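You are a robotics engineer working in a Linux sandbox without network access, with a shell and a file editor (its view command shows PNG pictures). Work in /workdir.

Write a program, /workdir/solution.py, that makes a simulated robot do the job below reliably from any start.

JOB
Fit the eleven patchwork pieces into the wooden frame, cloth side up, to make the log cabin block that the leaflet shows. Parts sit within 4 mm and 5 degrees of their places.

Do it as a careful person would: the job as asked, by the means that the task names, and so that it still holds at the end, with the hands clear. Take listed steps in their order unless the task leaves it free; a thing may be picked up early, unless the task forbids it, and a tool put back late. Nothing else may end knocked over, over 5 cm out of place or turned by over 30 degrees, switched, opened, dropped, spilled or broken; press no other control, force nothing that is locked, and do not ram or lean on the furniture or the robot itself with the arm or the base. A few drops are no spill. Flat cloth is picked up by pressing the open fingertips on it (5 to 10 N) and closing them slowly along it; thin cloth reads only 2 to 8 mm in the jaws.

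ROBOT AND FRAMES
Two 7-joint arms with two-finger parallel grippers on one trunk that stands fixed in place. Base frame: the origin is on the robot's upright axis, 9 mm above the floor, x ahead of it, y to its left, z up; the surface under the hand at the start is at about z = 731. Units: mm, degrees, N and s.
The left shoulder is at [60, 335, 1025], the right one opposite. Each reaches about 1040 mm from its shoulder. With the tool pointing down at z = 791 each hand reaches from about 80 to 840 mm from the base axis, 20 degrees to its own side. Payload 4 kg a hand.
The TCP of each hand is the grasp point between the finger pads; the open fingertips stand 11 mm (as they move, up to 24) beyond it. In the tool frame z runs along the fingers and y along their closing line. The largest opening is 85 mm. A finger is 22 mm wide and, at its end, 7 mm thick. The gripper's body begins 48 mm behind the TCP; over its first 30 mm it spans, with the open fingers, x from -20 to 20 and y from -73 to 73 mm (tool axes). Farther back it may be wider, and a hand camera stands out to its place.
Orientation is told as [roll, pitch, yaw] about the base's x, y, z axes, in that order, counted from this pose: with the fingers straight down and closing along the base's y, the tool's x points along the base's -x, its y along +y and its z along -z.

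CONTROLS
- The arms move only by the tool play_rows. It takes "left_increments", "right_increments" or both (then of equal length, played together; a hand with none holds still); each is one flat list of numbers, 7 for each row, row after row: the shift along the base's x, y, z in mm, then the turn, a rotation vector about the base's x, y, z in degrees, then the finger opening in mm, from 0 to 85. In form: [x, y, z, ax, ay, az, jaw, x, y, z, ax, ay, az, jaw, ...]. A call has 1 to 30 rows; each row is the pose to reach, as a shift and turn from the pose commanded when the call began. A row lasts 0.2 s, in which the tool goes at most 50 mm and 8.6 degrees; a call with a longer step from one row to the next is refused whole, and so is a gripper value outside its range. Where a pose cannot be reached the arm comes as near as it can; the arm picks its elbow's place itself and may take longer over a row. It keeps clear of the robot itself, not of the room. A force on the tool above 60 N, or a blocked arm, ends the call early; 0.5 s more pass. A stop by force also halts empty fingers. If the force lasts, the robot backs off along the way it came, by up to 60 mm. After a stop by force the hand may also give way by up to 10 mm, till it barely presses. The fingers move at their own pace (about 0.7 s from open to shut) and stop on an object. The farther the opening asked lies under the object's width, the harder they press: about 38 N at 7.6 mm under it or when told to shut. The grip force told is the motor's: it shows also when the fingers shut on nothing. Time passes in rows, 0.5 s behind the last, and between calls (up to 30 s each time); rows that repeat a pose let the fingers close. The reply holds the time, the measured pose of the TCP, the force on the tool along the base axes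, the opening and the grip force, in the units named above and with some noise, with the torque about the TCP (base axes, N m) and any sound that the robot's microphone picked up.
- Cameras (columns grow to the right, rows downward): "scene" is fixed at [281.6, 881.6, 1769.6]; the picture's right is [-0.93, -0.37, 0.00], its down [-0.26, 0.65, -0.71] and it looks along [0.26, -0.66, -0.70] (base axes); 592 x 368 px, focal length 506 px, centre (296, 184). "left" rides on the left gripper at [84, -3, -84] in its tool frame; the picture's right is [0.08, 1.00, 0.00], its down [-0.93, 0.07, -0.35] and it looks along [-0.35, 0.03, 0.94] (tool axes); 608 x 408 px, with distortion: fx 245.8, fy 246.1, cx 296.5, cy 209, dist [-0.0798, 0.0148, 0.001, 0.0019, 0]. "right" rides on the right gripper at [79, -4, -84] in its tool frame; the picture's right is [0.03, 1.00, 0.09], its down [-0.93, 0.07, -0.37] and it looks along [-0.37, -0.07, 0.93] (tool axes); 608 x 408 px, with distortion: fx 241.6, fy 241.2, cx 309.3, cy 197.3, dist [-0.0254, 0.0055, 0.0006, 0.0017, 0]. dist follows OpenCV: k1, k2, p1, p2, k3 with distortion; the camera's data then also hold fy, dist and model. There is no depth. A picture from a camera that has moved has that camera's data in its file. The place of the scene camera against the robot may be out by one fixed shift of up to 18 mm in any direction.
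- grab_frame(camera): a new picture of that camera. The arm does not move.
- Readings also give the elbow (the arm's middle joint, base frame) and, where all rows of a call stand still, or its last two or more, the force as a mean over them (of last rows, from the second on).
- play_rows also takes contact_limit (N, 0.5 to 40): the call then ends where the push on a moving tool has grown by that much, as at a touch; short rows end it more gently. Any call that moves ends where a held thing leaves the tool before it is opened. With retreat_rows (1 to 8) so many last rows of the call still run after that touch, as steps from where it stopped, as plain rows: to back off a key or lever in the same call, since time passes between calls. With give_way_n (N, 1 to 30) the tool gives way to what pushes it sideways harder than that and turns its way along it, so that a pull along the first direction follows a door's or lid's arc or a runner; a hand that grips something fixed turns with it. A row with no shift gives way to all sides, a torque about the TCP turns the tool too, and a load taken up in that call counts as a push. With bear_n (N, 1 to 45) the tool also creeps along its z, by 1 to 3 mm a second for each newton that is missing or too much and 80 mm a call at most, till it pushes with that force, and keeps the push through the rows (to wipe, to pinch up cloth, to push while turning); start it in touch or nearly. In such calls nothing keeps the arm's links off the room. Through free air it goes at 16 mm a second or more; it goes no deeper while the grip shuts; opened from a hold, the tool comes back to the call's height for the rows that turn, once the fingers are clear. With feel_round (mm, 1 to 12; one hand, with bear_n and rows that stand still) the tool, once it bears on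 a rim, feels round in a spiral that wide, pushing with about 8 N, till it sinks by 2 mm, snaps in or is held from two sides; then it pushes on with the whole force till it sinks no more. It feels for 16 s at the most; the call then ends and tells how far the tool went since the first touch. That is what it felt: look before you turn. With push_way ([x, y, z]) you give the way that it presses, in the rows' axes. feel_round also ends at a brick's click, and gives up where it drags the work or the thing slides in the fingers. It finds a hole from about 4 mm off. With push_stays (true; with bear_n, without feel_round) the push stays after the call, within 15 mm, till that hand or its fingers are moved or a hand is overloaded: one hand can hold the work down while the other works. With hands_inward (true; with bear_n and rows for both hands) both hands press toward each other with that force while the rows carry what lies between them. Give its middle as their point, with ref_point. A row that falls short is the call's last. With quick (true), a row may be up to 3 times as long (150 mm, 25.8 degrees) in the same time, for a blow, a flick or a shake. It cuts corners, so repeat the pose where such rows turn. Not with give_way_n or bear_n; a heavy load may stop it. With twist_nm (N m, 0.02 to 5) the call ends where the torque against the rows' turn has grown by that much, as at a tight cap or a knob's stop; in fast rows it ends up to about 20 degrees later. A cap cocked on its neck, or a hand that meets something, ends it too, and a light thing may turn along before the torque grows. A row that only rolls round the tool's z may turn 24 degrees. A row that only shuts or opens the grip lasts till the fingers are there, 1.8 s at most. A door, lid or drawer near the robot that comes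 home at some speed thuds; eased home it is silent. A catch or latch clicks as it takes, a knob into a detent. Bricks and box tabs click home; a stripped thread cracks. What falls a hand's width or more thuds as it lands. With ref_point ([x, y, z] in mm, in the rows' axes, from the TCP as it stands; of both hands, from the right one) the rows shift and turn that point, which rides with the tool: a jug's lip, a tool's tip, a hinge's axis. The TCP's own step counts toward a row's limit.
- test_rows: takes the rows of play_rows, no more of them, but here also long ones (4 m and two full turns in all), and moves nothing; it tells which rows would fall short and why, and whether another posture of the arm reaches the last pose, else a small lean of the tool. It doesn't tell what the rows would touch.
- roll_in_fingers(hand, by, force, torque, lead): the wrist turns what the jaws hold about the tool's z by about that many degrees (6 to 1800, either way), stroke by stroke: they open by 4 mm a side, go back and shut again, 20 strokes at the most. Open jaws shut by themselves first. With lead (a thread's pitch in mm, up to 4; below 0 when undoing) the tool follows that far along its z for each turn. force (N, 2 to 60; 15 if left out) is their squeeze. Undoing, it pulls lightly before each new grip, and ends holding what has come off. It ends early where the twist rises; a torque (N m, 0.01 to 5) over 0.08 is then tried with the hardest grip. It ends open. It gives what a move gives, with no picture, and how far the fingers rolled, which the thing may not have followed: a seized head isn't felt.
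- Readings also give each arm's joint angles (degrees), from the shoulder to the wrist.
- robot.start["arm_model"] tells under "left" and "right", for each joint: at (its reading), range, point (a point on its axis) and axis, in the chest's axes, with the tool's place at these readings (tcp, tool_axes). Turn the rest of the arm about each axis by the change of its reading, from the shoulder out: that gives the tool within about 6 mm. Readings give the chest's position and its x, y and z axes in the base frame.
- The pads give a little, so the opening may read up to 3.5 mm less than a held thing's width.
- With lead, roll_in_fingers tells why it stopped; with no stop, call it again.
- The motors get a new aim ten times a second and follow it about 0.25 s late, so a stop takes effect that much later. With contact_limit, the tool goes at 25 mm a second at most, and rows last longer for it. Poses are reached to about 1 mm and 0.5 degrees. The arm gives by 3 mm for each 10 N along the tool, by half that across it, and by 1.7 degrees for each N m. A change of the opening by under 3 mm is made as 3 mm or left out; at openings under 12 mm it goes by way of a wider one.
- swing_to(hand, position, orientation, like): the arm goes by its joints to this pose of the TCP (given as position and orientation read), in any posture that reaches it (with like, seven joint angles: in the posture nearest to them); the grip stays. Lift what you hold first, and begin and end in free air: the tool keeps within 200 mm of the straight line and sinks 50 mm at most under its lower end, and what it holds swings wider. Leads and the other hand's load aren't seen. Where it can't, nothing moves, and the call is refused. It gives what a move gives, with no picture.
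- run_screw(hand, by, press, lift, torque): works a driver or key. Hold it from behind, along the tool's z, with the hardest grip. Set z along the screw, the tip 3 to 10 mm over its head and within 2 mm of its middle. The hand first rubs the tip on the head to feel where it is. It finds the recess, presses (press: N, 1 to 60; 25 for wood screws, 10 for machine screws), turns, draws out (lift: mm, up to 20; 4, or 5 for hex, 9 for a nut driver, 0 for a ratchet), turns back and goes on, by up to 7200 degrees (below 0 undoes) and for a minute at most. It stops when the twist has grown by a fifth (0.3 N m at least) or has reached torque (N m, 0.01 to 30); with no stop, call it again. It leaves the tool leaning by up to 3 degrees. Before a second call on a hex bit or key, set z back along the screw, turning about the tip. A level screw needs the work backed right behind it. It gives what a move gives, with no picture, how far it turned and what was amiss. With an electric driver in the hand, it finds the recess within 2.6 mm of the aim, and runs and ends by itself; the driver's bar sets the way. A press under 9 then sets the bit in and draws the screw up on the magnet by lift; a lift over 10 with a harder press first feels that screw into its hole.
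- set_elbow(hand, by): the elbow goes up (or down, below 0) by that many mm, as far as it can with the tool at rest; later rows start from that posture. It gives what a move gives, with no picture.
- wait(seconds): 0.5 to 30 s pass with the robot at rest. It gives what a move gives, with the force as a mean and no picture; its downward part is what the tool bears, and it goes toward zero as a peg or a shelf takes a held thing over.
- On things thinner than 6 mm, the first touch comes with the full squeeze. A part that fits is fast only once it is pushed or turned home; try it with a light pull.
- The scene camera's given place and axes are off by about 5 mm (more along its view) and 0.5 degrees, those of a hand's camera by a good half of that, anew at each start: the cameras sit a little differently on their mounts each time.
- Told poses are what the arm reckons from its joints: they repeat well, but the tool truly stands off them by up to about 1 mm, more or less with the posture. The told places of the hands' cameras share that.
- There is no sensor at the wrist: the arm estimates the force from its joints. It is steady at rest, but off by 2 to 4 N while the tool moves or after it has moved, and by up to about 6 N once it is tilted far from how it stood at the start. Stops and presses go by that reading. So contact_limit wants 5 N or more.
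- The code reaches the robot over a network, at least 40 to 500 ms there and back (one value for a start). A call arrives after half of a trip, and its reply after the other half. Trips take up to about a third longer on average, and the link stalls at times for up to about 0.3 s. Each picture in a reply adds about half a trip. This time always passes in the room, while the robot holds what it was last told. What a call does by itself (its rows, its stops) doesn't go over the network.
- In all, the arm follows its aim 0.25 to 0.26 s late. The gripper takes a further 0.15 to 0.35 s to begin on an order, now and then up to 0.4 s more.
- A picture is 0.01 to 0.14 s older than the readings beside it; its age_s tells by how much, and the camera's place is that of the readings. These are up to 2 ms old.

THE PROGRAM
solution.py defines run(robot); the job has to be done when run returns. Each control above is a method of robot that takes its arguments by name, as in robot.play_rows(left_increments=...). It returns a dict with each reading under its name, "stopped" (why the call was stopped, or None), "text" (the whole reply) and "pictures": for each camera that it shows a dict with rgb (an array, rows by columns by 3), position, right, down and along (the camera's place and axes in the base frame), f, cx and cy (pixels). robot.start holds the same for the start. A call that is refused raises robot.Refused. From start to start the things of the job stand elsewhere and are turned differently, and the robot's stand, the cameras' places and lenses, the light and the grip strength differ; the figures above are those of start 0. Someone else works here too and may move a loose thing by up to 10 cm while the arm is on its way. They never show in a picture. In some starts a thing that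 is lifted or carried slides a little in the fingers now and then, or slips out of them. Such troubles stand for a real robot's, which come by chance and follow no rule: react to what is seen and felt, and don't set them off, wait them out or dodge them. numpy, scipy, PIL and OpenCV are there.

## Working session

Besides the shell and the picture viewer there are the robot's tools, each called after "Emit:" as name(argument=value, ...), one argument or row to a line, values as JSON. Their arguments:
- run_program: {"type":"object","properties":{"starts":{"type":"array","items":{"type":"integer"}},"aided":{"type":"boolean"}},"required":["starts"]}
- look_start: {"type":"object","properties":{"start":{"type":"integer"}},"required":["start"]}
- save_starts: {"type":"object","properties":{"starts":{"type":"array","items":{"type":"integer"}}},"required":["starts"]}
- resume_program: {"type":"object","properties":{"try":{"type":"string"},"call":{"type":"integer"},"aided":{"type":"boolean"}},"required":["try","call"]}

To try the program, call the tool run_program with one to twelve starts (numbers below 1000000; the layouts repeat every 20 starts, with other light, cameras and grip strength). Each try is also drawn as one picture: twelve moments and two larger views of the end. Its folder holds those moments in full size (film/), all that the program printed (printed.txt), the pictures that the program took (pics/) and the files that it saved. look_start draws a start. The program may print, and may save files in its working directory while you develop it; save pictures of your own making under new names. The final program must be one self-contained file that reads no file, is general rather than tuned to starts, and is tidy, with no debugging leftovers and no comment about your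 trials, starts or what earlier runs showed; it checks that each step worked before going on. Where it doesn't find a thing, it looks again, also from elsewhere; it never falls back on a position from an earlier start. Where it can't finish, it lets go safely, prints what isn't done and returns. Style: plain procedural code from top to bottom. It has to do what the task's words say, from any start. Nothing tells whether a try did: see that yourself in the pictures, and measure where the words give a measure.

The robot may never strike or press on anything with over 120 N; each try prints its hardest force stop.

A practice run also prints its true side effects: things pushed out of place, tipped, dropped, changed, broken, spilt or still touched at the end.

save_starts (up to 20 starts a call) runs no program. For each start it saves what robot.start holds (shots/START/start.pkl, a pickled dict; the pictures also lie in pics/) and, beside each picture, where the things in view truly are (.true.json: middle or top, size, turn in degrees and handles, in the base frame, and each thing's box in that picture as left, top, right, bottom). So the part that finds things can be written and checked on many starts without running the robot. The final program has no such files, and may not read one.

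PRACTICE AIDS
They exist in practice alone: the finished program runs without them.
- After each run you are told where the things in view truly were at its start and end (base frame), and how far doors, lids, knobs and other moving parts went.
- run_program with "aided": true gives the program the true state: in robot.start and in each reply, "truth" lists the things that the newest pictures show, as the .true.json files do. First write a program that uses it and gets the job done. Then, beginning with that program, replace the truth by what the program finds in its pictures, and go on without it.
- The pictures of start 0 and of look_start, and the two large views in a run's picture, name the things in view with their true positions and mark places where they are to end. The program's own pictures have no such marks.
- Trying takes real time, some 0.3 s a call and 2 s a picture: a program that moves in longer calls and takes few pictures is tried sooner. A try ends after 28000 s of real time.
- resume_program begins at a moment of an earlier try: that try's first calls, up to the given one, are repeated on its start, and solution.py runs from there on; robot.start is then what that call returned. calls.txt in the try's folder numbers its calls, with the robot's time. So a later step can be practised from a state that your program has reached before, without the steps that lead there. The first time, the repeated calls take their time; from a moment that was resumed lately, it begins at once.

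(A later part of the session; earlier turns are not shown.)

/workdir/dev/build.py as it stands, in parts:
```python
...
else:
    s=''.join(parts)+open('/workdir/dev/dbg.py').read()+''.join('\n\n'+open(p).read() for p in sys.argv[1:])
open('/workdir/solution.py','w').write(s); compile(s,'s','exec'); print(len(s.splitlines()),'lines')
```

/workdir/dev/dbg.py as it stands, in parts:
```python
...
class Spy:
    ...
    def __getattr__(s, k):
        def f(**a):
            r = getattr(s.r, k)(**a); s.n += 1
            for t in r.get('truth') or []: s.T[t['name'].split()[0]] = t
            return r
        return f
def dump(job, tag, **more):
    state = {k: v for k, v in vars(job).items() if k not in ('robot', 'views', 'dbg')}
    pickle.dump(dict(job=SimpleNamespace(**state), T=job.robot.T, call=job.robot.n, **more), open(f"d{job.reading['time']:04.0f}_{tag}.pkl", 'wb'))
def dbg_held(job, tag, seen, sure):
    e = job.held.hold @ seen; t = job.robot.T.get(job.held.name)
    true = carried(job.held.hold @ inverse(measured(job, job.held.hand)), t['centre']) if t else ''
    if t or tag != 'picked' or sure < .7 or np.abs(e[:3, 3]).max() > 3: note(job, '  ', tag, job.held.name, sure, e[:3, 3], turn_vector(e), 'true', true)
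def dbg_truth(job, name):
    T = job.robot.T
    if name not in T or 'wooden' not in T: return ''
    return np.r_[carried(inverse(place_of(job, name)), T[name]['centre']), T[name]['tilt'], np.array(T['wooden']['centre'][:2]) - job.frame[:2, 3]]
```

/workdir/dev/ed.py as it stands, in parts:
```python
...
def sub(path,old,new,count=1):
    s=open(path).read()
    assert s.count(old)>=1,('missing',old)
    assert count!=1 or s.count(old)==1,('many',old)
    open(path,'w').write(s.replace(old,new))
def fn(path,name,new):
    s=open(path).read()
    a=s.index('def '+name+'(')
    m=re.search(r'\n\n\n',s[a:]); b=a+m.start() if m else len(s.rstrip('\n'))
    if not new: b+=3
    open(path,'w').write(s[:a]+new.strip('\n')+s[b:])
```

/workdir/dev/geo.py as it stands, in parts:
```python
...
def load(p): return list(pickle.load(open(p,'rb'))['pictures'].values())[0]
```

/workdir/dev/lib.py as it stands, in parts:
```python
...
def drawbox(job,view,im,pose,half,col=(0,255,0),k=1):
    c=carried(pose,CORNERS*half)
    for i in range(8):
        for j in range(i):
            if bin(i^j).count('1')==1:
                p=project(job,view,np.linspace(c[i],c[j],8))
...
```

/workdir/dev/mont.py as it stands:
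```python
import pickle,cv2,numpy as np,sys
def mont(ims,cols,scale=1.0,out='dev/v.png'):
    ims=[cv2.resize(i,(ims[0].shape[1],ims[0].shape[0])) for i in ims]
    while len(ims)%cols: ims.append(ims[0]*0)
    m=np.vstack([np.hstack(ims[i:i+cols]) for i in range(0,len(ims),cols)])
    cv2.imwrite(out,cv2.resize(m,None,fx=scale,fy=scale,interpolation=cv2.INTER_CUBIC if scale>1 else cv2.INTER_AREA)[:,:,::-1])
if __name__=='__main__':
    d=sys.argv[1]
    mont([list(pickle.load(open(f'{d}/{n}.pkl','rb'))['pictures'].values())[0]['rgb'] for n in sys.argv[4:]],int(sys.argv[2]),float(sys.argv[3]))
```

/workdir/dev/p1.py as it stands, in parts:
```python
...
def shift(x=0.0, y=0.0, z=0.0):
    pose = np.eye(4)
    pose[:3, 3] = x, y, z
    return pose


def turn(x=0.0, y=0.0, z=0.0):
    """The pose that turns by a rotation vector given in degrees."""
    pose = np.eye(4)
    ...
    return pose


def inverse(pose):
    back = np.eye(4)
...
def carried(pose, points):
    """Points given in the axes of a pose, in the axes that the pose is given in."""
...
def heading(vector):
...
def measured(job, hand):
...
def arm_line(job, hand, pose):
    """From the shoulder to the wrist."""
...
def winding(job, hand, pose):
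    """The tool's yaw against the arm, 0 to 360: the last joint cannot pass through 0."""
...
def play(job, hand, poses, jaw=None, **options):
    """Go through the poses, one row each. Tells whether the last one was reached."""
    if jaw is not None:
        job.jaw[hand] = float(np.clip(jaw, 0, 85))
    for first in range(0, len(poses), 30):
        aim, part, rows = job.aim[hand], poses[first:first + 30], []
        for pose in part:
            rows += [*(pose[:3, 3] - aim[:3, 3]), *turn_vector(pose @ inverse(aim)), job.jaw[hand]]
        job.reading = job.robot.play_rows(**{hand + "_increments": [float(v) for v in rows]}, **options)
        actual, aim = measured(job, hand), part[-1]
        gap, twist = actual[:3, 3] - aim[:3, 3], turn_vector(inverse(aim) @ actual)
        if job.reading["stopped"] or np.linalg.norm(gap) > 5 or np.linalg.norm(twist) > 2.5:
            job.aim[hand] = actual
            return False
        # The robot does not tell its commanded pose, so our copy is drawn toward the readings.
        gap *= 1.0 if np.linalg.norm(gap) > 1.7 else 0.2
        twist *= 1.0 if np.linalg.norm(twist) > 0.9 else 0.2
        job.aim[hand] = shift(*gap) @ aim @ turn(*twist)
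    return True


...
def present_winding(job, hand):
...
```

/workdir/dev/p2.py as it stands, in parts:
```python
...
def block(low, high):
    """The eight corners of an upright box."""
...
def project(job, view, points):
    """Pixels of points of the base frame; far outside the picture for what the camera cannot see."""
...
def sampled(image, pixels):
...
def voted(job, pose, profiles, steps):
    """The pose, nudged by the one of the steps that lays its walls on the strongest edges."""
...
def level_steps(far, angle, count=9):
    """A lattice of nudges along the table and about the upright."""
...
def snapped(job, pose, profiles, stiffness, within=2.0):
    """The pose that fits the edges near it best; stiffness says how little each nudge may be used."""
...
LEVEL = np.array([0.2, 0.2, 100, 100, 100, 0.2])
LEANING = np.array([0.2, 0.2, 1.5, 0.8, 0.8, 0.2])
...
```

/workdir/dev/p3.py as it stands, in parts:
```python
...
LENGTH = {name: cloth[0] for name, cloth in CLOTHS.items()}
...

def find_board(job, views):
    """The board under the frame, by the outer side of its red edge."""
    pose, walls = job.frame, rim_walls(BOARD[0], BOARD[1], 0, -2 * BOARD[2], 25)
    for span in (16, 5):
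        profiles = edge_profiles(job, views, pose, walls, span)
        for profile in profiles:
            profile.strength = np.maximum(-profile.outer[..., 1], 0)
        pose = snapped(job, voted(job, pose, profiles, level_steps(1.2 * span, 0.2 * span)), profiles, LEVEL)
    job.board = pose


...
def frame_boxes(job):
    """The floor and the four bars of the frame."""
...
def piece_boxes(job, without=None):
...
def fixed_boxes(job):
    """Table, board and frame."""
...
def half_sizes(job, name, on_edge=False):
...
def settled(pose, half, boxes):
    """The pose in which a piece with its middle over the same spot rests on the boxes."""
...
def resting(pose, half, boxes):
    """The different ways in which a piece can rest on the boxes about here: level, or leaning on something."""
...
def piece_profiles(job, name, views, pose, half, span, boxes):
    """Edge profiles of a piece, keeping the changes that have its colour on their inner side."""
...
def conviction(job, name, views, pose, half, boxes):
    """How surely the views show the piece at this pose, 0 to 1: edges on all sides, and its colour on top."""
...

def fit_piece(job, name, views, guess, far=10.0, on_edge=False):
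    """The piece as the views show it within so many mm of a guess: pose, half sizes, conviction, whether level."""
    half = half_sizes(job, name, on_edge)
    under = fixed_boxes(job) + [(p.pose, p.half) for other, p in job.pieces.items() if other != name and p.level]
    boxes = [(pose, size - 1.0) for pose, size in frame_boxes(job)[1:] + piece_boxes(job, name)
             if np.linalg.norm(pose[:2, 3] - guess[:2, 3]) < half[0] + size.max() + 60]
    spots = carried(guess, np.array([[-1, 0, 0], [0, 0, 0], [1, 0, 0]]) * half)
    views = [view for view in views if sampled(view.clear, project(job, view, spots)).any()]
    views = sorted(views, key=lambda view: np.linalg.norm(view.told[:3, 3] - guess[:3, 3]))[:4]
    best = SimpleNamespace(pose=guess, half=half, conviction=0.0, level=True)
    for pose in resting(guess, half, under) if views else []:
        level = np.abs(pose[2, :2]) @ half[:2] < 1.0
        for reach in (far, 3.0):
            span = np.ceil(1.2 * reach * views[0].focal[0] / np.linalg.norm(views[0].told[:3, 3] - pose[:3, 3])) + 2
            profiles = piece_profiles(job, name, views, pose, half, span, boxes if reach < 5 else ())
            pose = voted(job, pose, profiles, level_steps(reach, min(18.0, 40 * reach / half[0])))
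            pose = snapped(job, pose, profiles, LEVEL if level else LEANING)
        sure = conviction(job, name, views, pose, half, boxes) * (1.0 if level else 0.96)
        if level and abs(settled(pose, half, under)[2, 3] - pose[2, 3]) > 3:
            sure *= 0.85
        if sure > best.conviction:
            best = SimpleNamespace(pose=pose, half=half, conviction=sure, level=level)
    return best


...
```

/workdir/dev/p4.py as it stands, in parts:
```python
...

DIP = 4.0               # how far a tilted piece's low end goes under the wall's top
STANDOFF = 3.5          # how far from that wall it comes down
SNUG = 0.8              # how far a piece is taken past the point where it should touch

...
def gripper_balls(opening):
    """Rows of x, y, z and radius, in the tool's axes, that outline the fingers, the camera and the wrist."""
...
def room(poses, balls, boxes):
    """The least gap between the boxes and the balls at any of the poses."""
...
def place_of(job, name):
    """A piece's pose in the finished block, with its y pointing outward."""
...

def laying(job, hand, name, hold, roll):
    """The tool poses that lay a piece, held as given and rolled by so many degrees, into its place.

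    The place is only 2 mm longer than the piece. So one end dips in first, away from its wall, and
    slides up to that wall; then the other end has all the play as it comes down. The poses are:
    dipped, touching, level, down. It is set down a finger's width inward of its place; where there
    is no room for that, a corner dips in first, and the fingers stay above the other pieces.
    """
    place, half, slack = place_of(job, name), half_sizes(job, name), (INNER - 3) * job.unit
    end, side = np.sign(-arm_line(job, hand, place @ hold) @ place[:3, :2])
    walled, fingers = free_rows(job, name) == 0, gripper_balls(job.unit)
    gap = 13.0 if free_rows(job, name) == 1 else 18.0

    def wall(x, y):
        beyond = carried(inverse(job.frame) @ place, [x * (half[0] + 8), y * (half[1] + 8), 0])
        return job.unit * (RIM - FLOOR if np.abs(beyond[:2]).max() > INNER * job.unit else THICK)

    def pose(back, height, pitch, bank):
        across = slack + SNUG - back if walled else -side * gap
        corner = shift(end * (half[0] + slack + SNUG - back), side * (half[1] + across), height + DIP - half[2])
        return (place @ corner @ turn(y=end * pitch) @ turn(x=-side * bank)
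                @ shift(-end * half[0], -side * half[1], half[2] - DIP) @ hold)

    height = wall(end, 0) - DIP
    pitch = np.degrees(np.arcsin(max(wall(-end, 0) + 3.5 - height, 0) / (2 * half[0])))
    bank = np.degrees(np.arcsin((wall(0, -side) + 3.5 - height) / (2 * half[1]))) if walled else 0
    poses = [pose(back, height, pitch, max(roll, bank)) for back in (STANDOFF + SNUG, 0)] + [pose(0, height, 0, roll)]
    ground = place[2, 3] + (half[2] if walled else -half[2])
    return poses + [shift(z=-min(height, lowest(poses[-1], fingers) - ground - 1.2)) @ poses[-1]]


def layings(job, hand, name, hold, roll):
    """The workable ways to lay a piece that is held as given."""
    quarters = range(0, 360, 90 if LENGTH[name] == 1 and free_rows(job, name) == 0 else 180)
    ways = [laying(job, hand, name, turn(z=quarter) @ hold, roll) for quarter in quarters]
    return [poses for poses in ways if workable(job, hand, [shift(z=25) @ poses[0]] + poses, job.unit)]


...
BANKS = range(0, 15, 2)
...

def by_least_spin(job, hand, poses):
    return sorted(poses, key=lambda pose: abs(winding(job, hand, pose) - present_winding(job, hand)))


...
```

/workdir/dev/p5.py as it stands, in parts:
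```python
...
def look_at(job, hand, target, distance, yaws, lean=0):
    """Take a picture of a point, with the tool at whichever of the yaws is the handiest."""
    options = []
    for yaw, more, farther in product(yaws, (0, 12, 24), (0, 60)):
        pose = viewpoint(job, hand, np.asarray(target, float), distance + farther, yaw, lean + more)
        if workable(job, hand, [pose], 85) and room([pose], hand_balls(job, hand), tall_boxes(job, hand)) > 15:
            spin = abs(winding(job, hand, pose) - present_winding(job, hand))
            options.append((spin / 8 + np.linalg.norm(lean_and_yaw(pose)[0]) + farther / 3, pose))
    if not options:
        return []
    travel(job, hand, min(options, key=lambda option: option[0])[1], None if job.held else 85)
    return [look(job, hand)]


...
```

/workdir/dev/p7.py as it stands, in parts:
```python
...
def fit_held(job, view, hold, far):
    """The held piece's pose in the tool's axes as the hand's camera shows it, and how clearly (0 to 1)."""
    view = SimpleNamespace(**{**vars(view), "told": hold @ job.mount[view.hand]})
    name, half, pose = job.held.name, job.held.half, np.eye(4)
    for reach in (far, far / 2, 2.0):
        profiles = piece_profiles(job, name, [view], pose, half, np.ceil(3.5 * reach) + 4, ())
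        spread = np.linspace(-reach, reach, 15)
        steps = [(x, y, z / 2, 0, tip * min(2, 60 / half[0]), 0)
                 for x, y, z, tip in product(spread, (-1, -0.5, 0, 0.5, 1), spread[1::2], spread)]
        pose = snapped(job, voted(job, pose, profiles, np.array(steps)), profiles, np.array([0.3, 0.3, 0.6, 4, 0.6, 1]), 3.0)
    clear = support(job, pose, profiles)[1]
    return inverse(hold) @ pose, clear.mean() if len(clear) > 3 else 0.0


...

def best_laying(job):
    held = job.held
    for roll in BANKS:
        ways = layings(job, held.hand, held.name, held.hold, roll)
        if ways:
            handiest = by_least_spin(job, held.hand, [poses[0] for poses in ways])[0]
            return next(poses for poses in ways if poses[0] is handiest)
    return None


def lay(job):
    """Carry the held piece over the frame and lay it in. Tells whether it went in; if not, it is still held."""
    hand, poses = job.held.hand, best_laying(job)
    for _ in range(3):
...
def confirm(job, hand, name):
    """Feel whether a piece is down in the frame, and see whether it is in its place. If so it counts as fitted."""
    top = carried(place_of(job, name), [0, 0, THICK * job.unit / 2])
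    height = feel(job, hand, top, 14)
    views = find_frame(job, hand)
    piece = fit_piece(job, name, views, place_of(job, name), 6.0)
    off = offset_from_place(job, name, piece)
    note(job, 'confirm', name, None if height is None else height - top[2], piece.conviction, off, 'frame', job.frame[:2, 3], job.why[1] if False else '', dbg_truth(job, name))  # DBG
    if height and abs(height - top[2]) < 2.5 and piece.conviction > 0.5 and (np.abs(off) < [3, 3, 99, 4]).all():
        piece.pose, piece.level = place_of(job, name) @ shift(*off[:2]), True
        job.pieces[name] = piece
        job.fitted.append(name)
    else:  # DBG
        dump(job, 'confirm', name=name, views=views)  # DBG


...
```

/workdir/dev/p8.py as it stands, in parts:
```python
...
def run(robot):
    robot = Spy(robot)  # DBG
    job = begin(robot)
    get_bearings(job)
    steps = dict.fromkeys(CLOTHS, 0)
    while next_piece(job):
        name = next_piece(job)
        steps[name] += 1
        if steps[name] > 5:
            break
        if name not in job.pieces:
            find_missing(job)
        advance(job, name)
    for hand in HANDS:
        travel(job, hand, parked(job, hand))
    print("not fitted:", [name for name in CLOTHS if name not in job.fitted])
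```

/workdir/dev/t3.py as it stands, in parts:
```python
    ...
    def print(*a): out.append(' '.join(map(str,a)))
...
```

Emit:
run_program(
  starts=[12],
  aided=true,
)

```text
start 12: the program ran to its end; ended at 639 s after 335 calls; force stops 0; side effects: none; picture: runs/011_start12/film.png
truly, at the start (base frame, mm): red patchwork square middle [571.0, 332.0, 751.0], turned 179.0 degrees; cream patchwork square middle [494.0, -96.0, 751.0], turned -33.0 degrees; yellow patchwork strip middle [775.0, 300.0, 751.0], turned 90.0 degrees; green patchwork strip middle [627.0, -194.0, 751.0], turned -143.0 degrees; teal patchwork strip middle [786.0, 182.0, 751.0], turned 35.0 degrees; pink patchwork strip middle [733.0, -251.0, 751.0], turned 171.0 degrees; white patchwork strip middle [657.0, 194.0, 751.0], turned -167.0 degrees; blue patchwork strip middle [522.0, -245.0, 751.0], turned 72.0 degrees; purple patchwork strip middle [596.0, 273.0, 751.0], turned 27.0 degrees; orange patchwork strip middle [674.0, -324.0, 751.0], turned 16.0 degrees; beige patchwork strip middle [752.0, -378.0, 751.0], turned -2.0 degrees; wooden block frame middle [650.0, -19.0, 750.0], turned -90.0 degrees; red-edged project board middle [650.0, -19.0, 739.0], turned -90.0 degrees
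truly, at the end (base frame, mm): red patchwork square middle [660.0, -4.0, 756.0], turned -91.0 degrees; cream patchwork square middle [660.0, -36.0, 756.0], turned 91.0 degrees; yellow patchwork strip middle [629.0, -19.0, 756.0], turned 91.0 degrees; green patchwork strip middle [644.0, 27.0, 756.0], turned 1.0 degrees; teal patchwork strip middle [693.0, -3.0, 756.0], turned -89.0 degrees; pink patchwork strip middle [661.0, -67.0, 756.0], turned -179.0 degrees; white patchwork strip middle [598.0, -20.0, 756.0], turned -89.0 degrees; blue patchwork strip middle [644.0, 58.0, 756.0], turned -179.0 degrees; purple patchwork strip middle [723.0, -4.0, 756.0], turned 91.0 degrees; orange patchwork strip middle [661.0, -98.0, 756.0], turned -179.0 degrees; beige patchwork strip middle [567.0, -21.0, 756.0], turned 91.0 degrees; orange thread reel middle [435.0, 706.0, 753.0], turned -90.0 degrees; case middle [643.0, 731.0, 761.0], turned -90.0 degrees; pattern binder middle [864.0, -530.0, 895.0], turned -109.0 degrees
.  742.9]
[72] bearings 30.89 [650.1 -20.  742.7] missing []
[106]    picked beige 0.99 [-0.4 -0.5 -2.1] [ 0.  -0.  -0.1] true [-0.3 -0.5  0.6]
[112]    slid 2.9 beige 0.92 [-0.8 -0.5 -2.9] [ 0.  -1.3  0. ] true [-0.  -1.   0.8]
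[133] confirm beige 0.37 0.84 [-0.1  0.8 -0.   0.1] frame [649.5 -21.8]  [-0.   1.2  0.7  0.   0.5  0.8]
[151]    picked orange 0.98 [-0.4 -0.3 -1.2] [ 0.  -0.6 -0.1] true [  51.  1056.1   -1.2]
[181] confirm orange 0.38 0.91 [ 0.6  0.7 -0.  -0. ] frame [648.8 -22.5]  [ 230.1 -805.5   -2.3    0.     0.2    0.5]
[198]    picked purple 0.98 [-0.6  0.2 -1.2] [ 0.  -1.1  0.1] true [ 0.6 -0.3  0.5]
[226] confirm purple 0.03 0.98 [ 0.5  0.9 -0.  -0. ] frame [648.5 -21.2]  [-0.4  1.4  0.7  0.   0.5  0.2]
[248]    picked blue 0.98 [ 0.1 -0.4 -1.3] [-0.  -0.5 -0.1] true [1.2 0.3 0.6]
[277] confirm blue 0.27 0.99 [-1.3  1.   0.  -0.1] frame [647.6 -21. ]  [-1.   1.8  0.7  0.  -0.6  1. ]
[293]    picked white 0.99 [-0.1  0.2 -1.5] [-0.  -1.3 -0.2] true [0.6 0.1 0.5]
[321] confirm white 0.37 0.94 [ 1.1  1.1  0.  -0.1] frame [647.4 -20.8]  [ 1.3  1.   0.7  0.  -0.4  0.8]
[338]    picked pink 1.0 [-0.2 -0.5 -1.3] [ 0.  -0.3 -0.4] true [-0.2 -0.6  0.6]
[342]    slid 2.0 pink 1.0 [-0.3 -0.6 -0.5] [-0.  -1.8 -0.5] true [-0.5 -0.4  0.2]
[364] confirm pink 0.19 0.87 [ 0.6  0.8 -0.   0.4] frame [647.7 -21.4]  [ 0.5 -0.7  0.7  0.  -0.7  1.4]
[381]    picked teal 1.0 [ 0.9  0.4 -1.8] [ 0.  -0.8 -0. ] true [-0.  -0.1  0.5]
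[414] confirm teal 0.33 0.93 [-1.   1.1 -0.   0.2] frame [647.3 -20.5]  [-0.7  1.5  0.7  0.   0.7  0.5]
[442]    picked green 1.0 [ 1.  -0.  -0.5] [ 0.   1.9 -0.1] true [0.7 0.9 0.6]
[472] confirm green 0.37 0.99 [-1.6  1.8  0.  -0.1] frame [646.3 -20.9]  [-0.9  1.6  0.7  0.  -0.3  0.9]
[489]    picked yellow 1.0 [ 0.1  0.3 -1.1] [-0.   0.1  0.1] true [0.7 0.3 0.5]
[516] confirm yellow 0.28 0.92 [-0.3  0.4  8.1  0.1] frame [645.7 -20.9]  [ 2.1 -0.7  0.7  0.   0.3  0.9]
[540]    picked cream 1.0 [ 1.2 -0.  -1.1] [ 0.   5.7 -0.2] true [1.3 0.4 0.6]
[570] confirm cream 0.4 0.95 [ 0.8  0.4 -0.   0.2] frame [645.7 -21.2]  [ 1.3 -0.6  0.7  0.  -0.7  1.2]
[584]    picked red 0.0 [ 2.  -1.  -2.5] [-0.   4.7  0.1] true [1.  0.  0.5]
[589]    slid 1.5 red 0.0 [ 1.1 -1.  -1.1] [-0.   4.7  0.2] true [ 1.  -0.2  0.8]
[589] set aside red [-25.1 175.   32.8]
[610]    picked red 1.0 [ 0.4 -0.  -1. ] [-0.   6.7  0.1] true [0.2 0.1 0.5]
[631] confirm red 0.24 0.97 [-0.3 -0.8 -0.  -0.3] frame [645.2 -20.2]  [-0.6 -0.5  0.7  0.  -0.2  0.2]
not fitted: []
```

View /workdir/runs/011_start12/film.png

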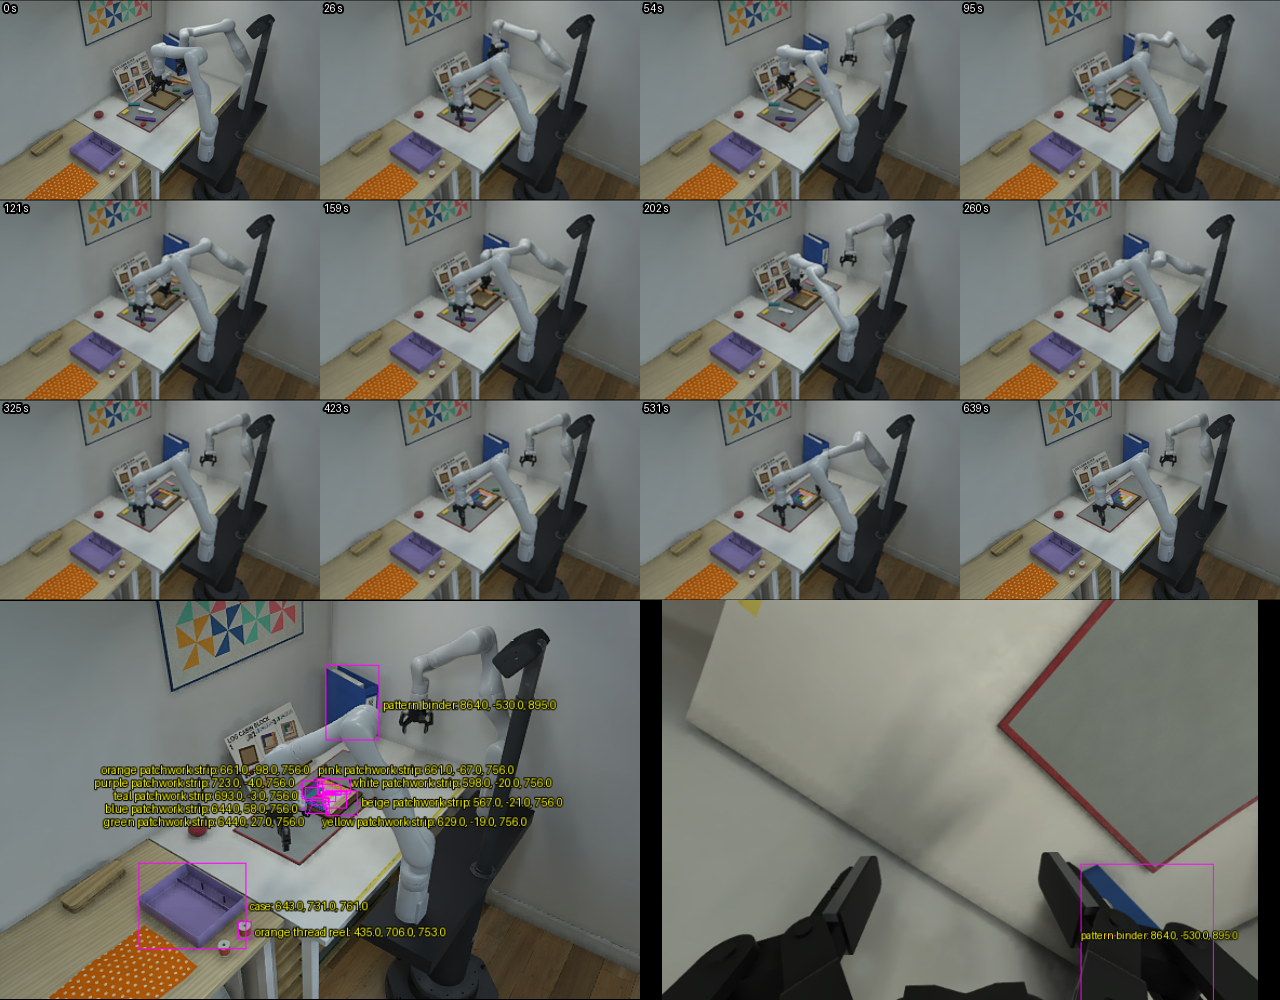

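```bash
cd /workdir; ls runs/011_start12; head -3 runs/011_start12/printed.txt; cat > dev/t6.py <<'E'
from lib import *
ims=[]
for f in sorted(glob.glob('runs/011_start12/d*slid.pkl')):
    d=pickle.load(open(f,'rb')); job=d['job']; v=d['views'][0]; im=v.rgb.astype(np.uint8).copy()
    im[cv2.Canny((v.clear*255).astype(np.uint8),50,100)>0]=(255,0,0)
    drawbox(job,v,im,v.tool@job.held.seen,job.held.half); ims.append(im)
print([((inverse(job.board)@a)[:3,3],heading(a[:3,0]),b) for a,b in job.clutter],d['T']['pattern'])
mont(ims,3)
E
python3 dev/t6.py
```

```text
calls.txt
d0112_slid.pkl
d0342_slid.pkl
d0589_slid.pkl
film
film.png
pics
printed.txt
solution.py
[64] calibrated 0.82 30.89 [650.1 -20.  742.9]
[72] bearings 30.89 [650.1 -20.  742.7] missing []
[106]    picked beige 0.99 [-0.4 -0.5 -2.1] [ 0.  -0.  -0.1] true [-0.3 -0.5  0.6]
[(array([ 242.51, -572.49,  165.97]), np.float64(89.8549041748047), array([127.5, 157.5, 175. ]))] {'name': 'pattern binder', 'centre': [864.0, -530.0, 895.0], 'size': [83.0, 294.0, 321.0], 'yaw': -109.0, 'tilt': 0, 'foot_top_z': [734.0, 1055.0]}
```

View /workdir/dev/v.png

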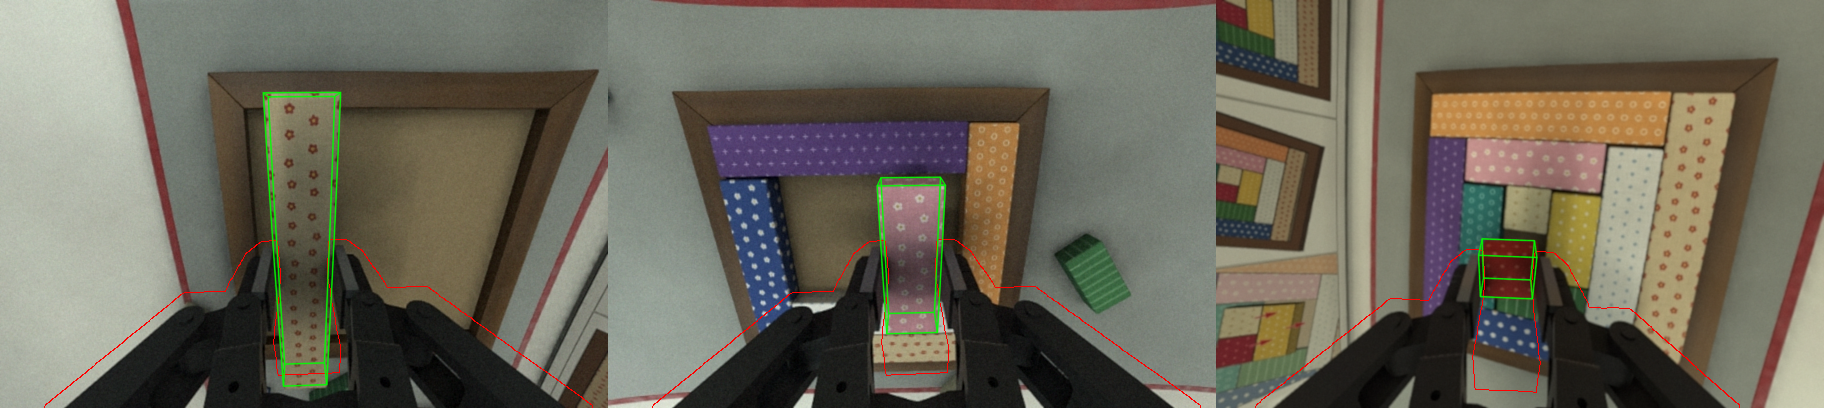

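```bash
cd /workdir && cat > /tmp/e.py <<'E'
import sys; sys.path.insert(0,'dev')
from ed import *
sub('dev/p1.py',"        actual, aim = measured(job, hand), part[-1]\n","        job.robot.trail.append((job.reading['time'], hand, part, job.jaw[hand], job.reading[hand + '_joint angles'], job.reading[hand + '_elbow'], job.reading[hand + '_wrist_force'], job.reading['stopped'], measured(job, hand)))  # DBG\n        actual, aim = measured(job, hand), part[-1]\n")
sub('dev/dbg.py',"s.n = 0","s.n = 0; s.trail = []")
sub('dev/dbg.py',"for t in r.get('truth') or []: s.T[t['name'].split()[0]] = t","""for t in r.get('truth') or []:
                k0 = t['name'].split()[0] if 'reel' not in t['name'] else t['name']
                if k0 in ('pattern', 'log', 'tomato') and k0 in s.T and s.T[k0]['centre'] != t['centre']: print('MOVED', k0, s.trail[-1][0], t['centre'])
                s.T[k0] = t""")
sub('dev/dbg.py',"T=job.robot.T,","T=job.robot.T, trail=job.robot.trail,")
sub('dev/p8.py','''    print("not fitted''','''    dump(job, 'end')  # DBG
    print("not fitted''')
# one hypothesis / all hypotheses
fn('dev/p3.py','fit_piece','''
def fit_from(job, name, views, pose, half, far):
    """The piece as the views show it within so many mm of a pose: pose, half sizes, conviction, whether level."""
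    level = np.abs(pose[2, :2]) @ half[:2] < 1.0
    boxes = [(other, size - 1.0) for other, size in frame_boxes(job)[1:] + piece_boxes(job, name)
             if np.linalg.norm(other[:2, 3] - pose[:2, 3]) < half[0] + size.max() + 60]
    spots = carried(pose, np.array([[-1, 0, 0], [0, 0, 0], [1, 0, 0]]) * half)
    views = [view for view in views if sampled(view.clear, project(job, view, spots)).any()]
    views = sorted(views, key=lambda view: np.linalg.norm(view.told[:3, 3] - pose[:3, 3]))[:4]
    for reach in (far, 3.0) if views else ():
        span = np.ceil(1.2 * reach * views[0].focal[0] / np.linalg.norm(views[0].told[:3, 3] - pose[:3, 3])) + 2
        profiles = piece_profiles(job, name, views, pose, half, span, boxes if reach < 7 else ())
        pose = voted(job, pose, profiles, level_steps(reach, min(18.0, 40 * reach / half[0])))
        pose = snapped(job, pose, profiles, LEVEL if level else LEANING)
    return SimpleNamespace(pose=pose, half=half, level=level, conviction=conviction(job, name, views, pose, half, boxes))


def fit_piece(job, name, views, guess, far=10.0, on_edge=False):
    """The best of the fits from all the ways in which the piece can rest near a guess."""
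    half = half_sizes(job, name, on_edge)
    under = fixed_boxes(job) + [(p.pose, p.half) for other, p in job.pieces.items() if other != name and p.level]
    fits = [fit_from(job, name, views, pose, half, far) for pose in resting(guess, half, under)]
    for piece in fits:
        if not piece.level:
            piece.conviction *= 0.96
        elif abs(settled(piece.pose, half, under)[2, 3] - piece.pose[2, 3]) > 3:
            piece.conviction *= 0.85
    return max(fits, key=lambda piece: piece.conviction)
''')
sub('dev/p7.py',"fit_piece(job, name, views, place_of(job, name), 6.0)","fit_from(job, name, views, place_of(job, name), half_sizes(job, name), 6.0)")
sub('dev/p7.py','''    name, half, pose = job.held.name, job.held.half, np.eye(4)
''','''    name, half, pose = job.held.name, job.held.half, np.eye(4)
    between = block([hold[0, 3] - 40, 0.5 - half[1], half[2]], [hold[0, 3] + 90, half[1] - 0.5, half[2]])
    view.clear = cv2.fillConvexPoly(view.clear.copy(), cv2.convexHull(project(job, view, between).astype(np.int32)), 1)
''')
P='dev/p4.py'
sub(P,"DIP = 4.0               # how far a tilted piece's low end goes under the wall's top\nSTANDOFF = 3.5          # how far from that wall it comes down\n","STANDOFF = 3.5          # how far from its wall a tilted piece's low end comes down\n")
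sub(P,"def laying(job, hand, name, hold, roll):","def laying(job, hand, name, hold, roll, end):")
sub(P,"    end, side = np.sign(-arm_line(job, hand, place @ hold) @ place[:3, :2])\n","    side = np.sign(-arm_line(job, hand, place @ hold) @ place[:3, 1])\n    dip, over = 3.6 + 0.3 * LENGTH[name], 2.6 + 0.7 * LENGTH[name]\n")
sub(P,"DIP","dip",0); sub(P,"+ 3.5 - height","+ over - height",0)
sub(P,"ways = [laying(job, hand, name, turn(z=quarter) @ hold, roll) for quarter in quarters]","ways = [laying(job, hand, name, turn(z=quarter) @ hold, roll, end) for quarter, end in product(quarters, (1, -1))]")
fn('dev/p7.py','best_laying','''
def best_laying(job):
    """Of the ways to lay the held piece, one with little roll and spin that nudges the frame toward where it began."""
    held = job.held
    place = place_of(job, held.name)
    drift = (place - job.first_frame @ inverse(job.frame) @ place)[:3, 3]
    for roll in BANKS:
        ways = layings(job, held.hand, held.name, held.hold, roll)
        if ways:
            return min(ways, key=lambda poses: spin_to(job, held.hand, poses[0]) / 30
                       + np.sign(drift @ (poses[1] - poses[0])[:3, 3]))
    return None
''')
fn(P,'by_least_spin','''
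def spin_to(job, hand, pose):
    """How far the wrist has to turn for a pose."""
    return abs(winding(job, hand, pose) - present_winding(job, hand))


def by_least_spin(job, hand, poses):
    return sorted(poses, key=lambda pose: spin_to(job, hand, pose))
''')
sub('dev/p5.py',"""            spin = abs(winding(job, hand, pose) - present_winding(job, hand))
            options.append((spin / 8""","""            options.append((spin_to(job, hand, pose) / 8""")
sub('dev/p6.py',"    find_board(job, views)\n","    job.first_frame = job.frame\n    find_board(job, views)\n")
sub('dev/dbg.py',"if t or tag != 'picked'","if tag != 'picked'")
sub('dev/p7.py',"'frame', job.frame[:2, 3], job.why[1] if False else '', dbg_truth(job, name))  # DBG","dbg_truth(job, name)) if not height or abs(height - top[2]) > 1.3 or piece.conviction < .75 or np.abs(off).max() > 2.4 else None  # DBG")
E
python3 /tmp/e.py; python3 dev/build.py
cat > dev/trail.py <<'E'
from lib import *
for r in sys.argv[1:]:
  for f in sorted(glob.glob(f'/workdir/runs/{r}*/d*end.pkl')):
    d=pickle.load(open(f,'rb')); T=d['T']; job=d['job']; out=[]
    B={}
    if 'pattern' in T: t=T['pattern']; B['binder']=(shift(*t['centre'])@turn(z=t['yaw']),np.array(t['size'])/2)
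    B['leaflet']=job.leaflet
    for k,b in B.items():
        g=sorted((round(room(e[2],gripper_balls(e[3]),[b])),round(e[0])) for e in d['trail']); out.append((k,g[:3]))
    J=np.array([e[4] for e in d['trail']]); E=np.array([e[5] for e in d['trail']])
    print(f.split('/')[-2],out,'j2',J[:,1].min(),'j1',np.abs(J[:,0]).max(),'j3',np.abs(J[:,2]).max(),'elbow y',E[:,1].min(),'z',E[:,2].min(),'F',max(np.linalg.norm(e[6]) for e in d['trail']).round())
E
```

```text
1703 lines
```

Emit:
run_program(
  starts=[12,3,7],
  aided=true,
)

```text
start 12: the program ran to its end; ended at 607 s after 319 calls; force stops 0; side effects: none; picture: runs/012_start12/film.png
truly, at the start (base frame, mm): red patchwork square middle [571.0, 332.0, 751.0], turned 179.0 degrees; cream patchwork square middle [494.0, -96.0, 751.0], turned -33.0 degrees; yellow patchwork strip middle [775.0, 300.0, 751.0], turned 90.0 degrees; green patchwork strip middle [627.0, -194.0, 751.0], turned -143.0 degrees; teal patchwork strip middle [786.0, 182.0, 751.0], turned 35.0 degrees; pink patchwork strip middle [733.0, -251.0, 751.0], turned 171.0 degrees; white patchwork strip middle [657.0, 194.0, 751.0], turned -167.0 degrees; blue patchwork strip middle [522.0, -245.0, 751.0], turned 72.0 degrees; purple patchwork strip middle [596.0, 273.0, 751.0], turned 27.0 degrees; orange patchwork strip middle [674.0, -324.0, 751.0], turned 16.0 degrees; beige patchwork strip middle [752.0, -378.0, 751.0], turned -2.0 degrees; wooden block frame middle [650.0, -19.0, 750.0], turned -90.0 degrees; red-edged project board middle [650.0, -19.0, 739.0], turned -90.0 degrees
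truly, at the end (base frame, mm): red patchwork square middle [661.0, 0.0, 756.0], turned -179.0 degrees; cream patchwork square middle [661.0, -33.0, 756.0], turned 91.0 degrees; yellow patchwork strip middle [630.0, -17.0, 756.0], turned 90.0 degrees; green patchwork strip middle [645.0, 31.0, 756.0], turned 1.0 degrees; teal patchwork strip middle [694.0, -2.0, 756.0], turned -90.0 degrees; pink patchwork strip middle [663.0, -64.0, 756.0], turned -180.0 degrees; white patchwork strip middle [599.0, -16.0, 756.0], turned -90.0 degrees; blue patchwork strip middle [646.0, 62.0, 756.0], turned -180.0 degrees; purple patchwork strip middle [725.0, 0.0, 756.0], turned 90.0 degrees; orange patchwork strip middle [663.0, -94.0, 756.0], turned -180.0 degrees; beige patchwork strip middle [569.0, -17.0, 756.0], turned 90.0 degrees; orange thread reel middle [435.0, 706.0, 753.0], turned -90.0 degrees; case middle [643.0, 731.0, 761.0], turned -90.0 degrees; pattern binder middle [864.0, -530.0, 895.0], turned -109.0 degrees
[64] calibrated 0.81 30.9 [650.1 -20.  742.2]
[71] bearings 30.89 [650.1 -20.  742.8] missing []
[86] tight route -2.08
MOVED pattern 85.5 [864.0, -530.0, 895.0]
[291]    slid 3.1 white 0.97 [-0.1  0.2 -1. ] [ 0.  -0.9  0.2] true [-0.1  0.2  0.9]
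[584]    slid 1.6 red 1.0 [ 0.1 -0.  -0.2] [-0.   5.6  0.3] true [1.  0.  1.2]
not fitted: []

start 3: the program crashed; ended at 547 s after 265 calls; force stops 0; side effects: none; picture: runs/012_start3/film.png
truly, at the start (base frame, mm): red patchwork square middle [520.0, 150.0, 763.0], turned 178.0 degrees; cream patchwork square middle [504.0, -145.0, 763.0], turned -108.0 degrees; yellow patchwork strip middle [792.0, 335.0, 760.0], turned 108.0 degrees; green patchwork strip middle [678.0, -166.0, 763.0], turned -137.0 degrees; teal patchwork strip middle [765.0, 172.0, 763.0], turned 102.0 degrees; pink patchwork strip middle [777.0, -294.0, 763.0], turned 8.0 degrees; white patchwork strip middle [622.0, 244.0, 763.0], turned 45.0 degrees; blue patchwork strip middle [548.0, -238.0, 763.0], turned -173.0 degrees; purple patchwork strip middle [600.0, 359.0, 763.0], turned 5.0 degrees; orange patchwork strip middle [658.0, -273.0, 763.0], turned 14.0 degrees; beige patchwork strip middle [643.0, -340.0, 763.0], turned -176.0 degrees; wooden block frame middle [625.0, 3.0, 762.0], turned -89.0 degrees; red-edged project board middle [625.0, 3.0, 750.0], turned -89.0 degrees
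truly, at the end (base frame, mm): red patchwork square middle [520.0, 150.0, 763.0], turned 178.0 degrees; cream patchwork square middle [504.0, -145.0, 763.0], turned -108.0 degrees; yellow patchwork strip middle [792.0, 335.0, 760.0], turned 108.0 degrees; green patchwork strip middle [625.0, 55.0, 768.0], turned 0.0 degrees; teal patchwork strip middle [673.0, 21.0, 768.0], turned 90.0 degrees; pink patchwork strip middle [638.0, -43.0, 768.0], turned 0.0 degrees; white patchwork strip middle [574.0, 6.0, 768.0], turned 90.0 degrees; blue patchwork strip middle [624.0, 87.0, 768.0], turned 180.0 degrees; purple patchwork strip middle [704.0, 22.0, 768.0], turned -90.0 degrees; orange patchwork strip middle [639.0, -75.0, 768.0], turned 0.0 degrees; beige patchwork strip middle [542.0, 6.0, 768.0], turned -90.0 degrees; tomato pincushion middle [911.0, 440.0, 766.0]; pattern binder middle [859.0, -506.0, 910.0], turned -88.0 degrees; wooden block frame middle [623.0, 6.0, 762.0], turned -90.0 degrees; red-edged project board middle [625.0, 3.0, 750.0], turned -89.0 degrees; log cabin leaflet middle [918.0, -22.0, 878.0], turned -89.0 degrees
[82] calibrated 0.81 32.05 [623.8   3.5 755.6]
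[91] bearings 32.04 [623.8   3.4 754.3] missing []
[122]    slid 4.7 beige 0.84 [-0.7 -0.8 -3.7] [ 0.  -1.9  0.2] true [-0.3  0.5  0.7]
[124]    slid 1.7 beige 0.85 [-0.7 -0.6 -3.5] [-0.   0.8  0. ] true [-0.7  1.1  1.9]
[166] frame at hover 25 0.67
[220] frame at hover 8 0.17
[259] sight blue right 0.3 [ 9.9  1.7 -0. ] True
[325]    picked white 0.98 [ 3.3  0.3 -2.2] [ 0.  -0.2  0.1] true [1.2 0.1 0.7]
[329]    slid 2.6 white 0.98 [ 0.8  0.2 -1.4] [ 0.  -0.8  0. ] true [ 1.1 -0.7  0.5]
[329] frame at hover 20 0.66
[382]    slid 3.9 pink 1.0 [-3.  -0.9 -0.6] [-0.  -3.6 -0.6] true [-1.8  1.1  1. ]
[440] frame at hover 26 0.57
Traceback (most recent call last):
  File "solution.py", line 1672, in run
    advance(job, name)
    ~~~~~~~^^^^^^^^^^^
  File "solution.py", line 1646, in advance
    slide = best_slide(job, name, piece) if not grasp or grasp.cost > 3 else None
            ~~~~~~~~~~^^^^^^^^^^^^^^^^^^
  File "solution.py", line 1128, in best_slide
    pushes = [(hand, pushing(job, hand, name, piece, face, min(distance + 3, 50))) for hand in hands]
                     ~~~~~~~^^^^^^^^^^^^^^^^^^^^^^^^^^^^^^^^^^^^^^^^^^^^^^^^^^^^^
  File "solution.py", line 1106, in pushing
    touch = edge @ way - front.max() - (finger_thickness(depth) - finger_thickness(0))
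                         ~~~~~~~~~^^
ValueError: zero-size array to reduction operation maximum which has no identity

start 7: the program crashed; ended at 116 s after 46 calls; force stops 0; side effects: none; picture: runs/012_start7/film.png
truly, at the start (base frame, mm): red patchwork square middle [510.0, 118.0, 762.0], turned 34.0 degrees; cream patchwork square middle [526.0, 288.0, 762.0], turned -104.0 degrees; yellow patchwork strip middle [741.0, -116.0, 762.0], turned -22.0 degrees; green patchwork strip middle [813.0, 379.0, 762.0], turned 4.0 degrees; teal patchwork strip middle [728.0, 217.0, 762.0], turned -172.0 degrees; pink patchwork strip middle [848.0, -204.0, 759.0], turned 86.0 degrees; white patchwork strip middle [646.0, 353.0, 762.0], turned 4.0 degrees; blue patchwork strip middle [538.0, -179.0, 762.0], turned 90.0 degrees; purple patchwork strip middle [697.0, -194.0, 762.0], turned -37.0 degrees; orange patchwork strip middle [825.0, 459.0, 758.0], turned 151.0 degrees; beige patchwork strip middle [654.0, -325.0, 760.0], turned 163.0 degrees; wooden block frame middle [669.0, 68.0, 761.0], turned -89.0 degrees; red-edged project board middle [669.0, 68.0, 749.0], turned -89.0 degrees
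truly, at the end (base frame, mm): red patchwork square middle [510.0, 118.0, 762.0], turned 34.0 degrees; cream patchwork square middle [526.0, 288.0, 762.0], turned -104.0 degrees; yellow patchwork strip middle [741.0, -116.0, 762.0], turned -22.0 degrees; green patchwork strip middle [813.0, 379.0, 762.0], turned 4.0 degrees; teal patchwork strip middle [728.0, 217.0, 762.0], turned -172.0 degrees; pink patchwork strip middle [848.0, -204.0, 759.0], turned 86.0 degrees; white patchwork strip middle [646.0, 353.0, 762.0], turned 4.0 degrees; blue patchwork strip middle [538.0, -179.0, 762.0], turned 90.0 degrees; purple patchwork strip middle [697.0, -194.0, 762.0], turned -37.0 degrees; orange patchwork strip middle [825.0, 459.0, 758.0], turned 151.0 degrees; beige patchwork strip middle [662.0, -376.0, 753.0], turned 155.0 degrees; pattern binder middle [910.0, -428.0, 914.0], turned -85.0 degrees; wooden block frame middle [669.0, 68.0, 761.0], turned -89.0 degrees; red-edged project board middle [669.0, 68.0, 749.0], turned -89.0 degrees
[81] calibrated 0.82 31.43 [668.8  67.3 753.1]
[90] bearings 31.43 [668.7  67.3 753.3] missing []
[109] indirect beige grasp ('right', 0, 0) slide None
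Traceback (most recent call last):
  File "solution.py", line 1672, in run
    advance(job, name)
    ~~~~~~~^^^^^^^^^^^
  File "solution.py", line 1654, in advance
    elif pick(job, name, grasp):
         ~~~~^^^^^^^^^^^^^^^^^^
  File "solution.py", line 1463, in pick
    travel(job, hand, approach(piece, grasp, 40), grasp.opening)
    ~~~~~~^^^^^^^^^^^^^^^^^^^^^^^^^^^^^^^^^^^^^^^^^^^^^^^^^^^^^^
  File "solution.py", line 1221, in travel
    raise Stuck(f"the {hand} hand did not arrive ({job.reading['stopped'] or 'it fell short'})")
<run_path>.Stuck: the right hand did not arrive (it fell short)
```

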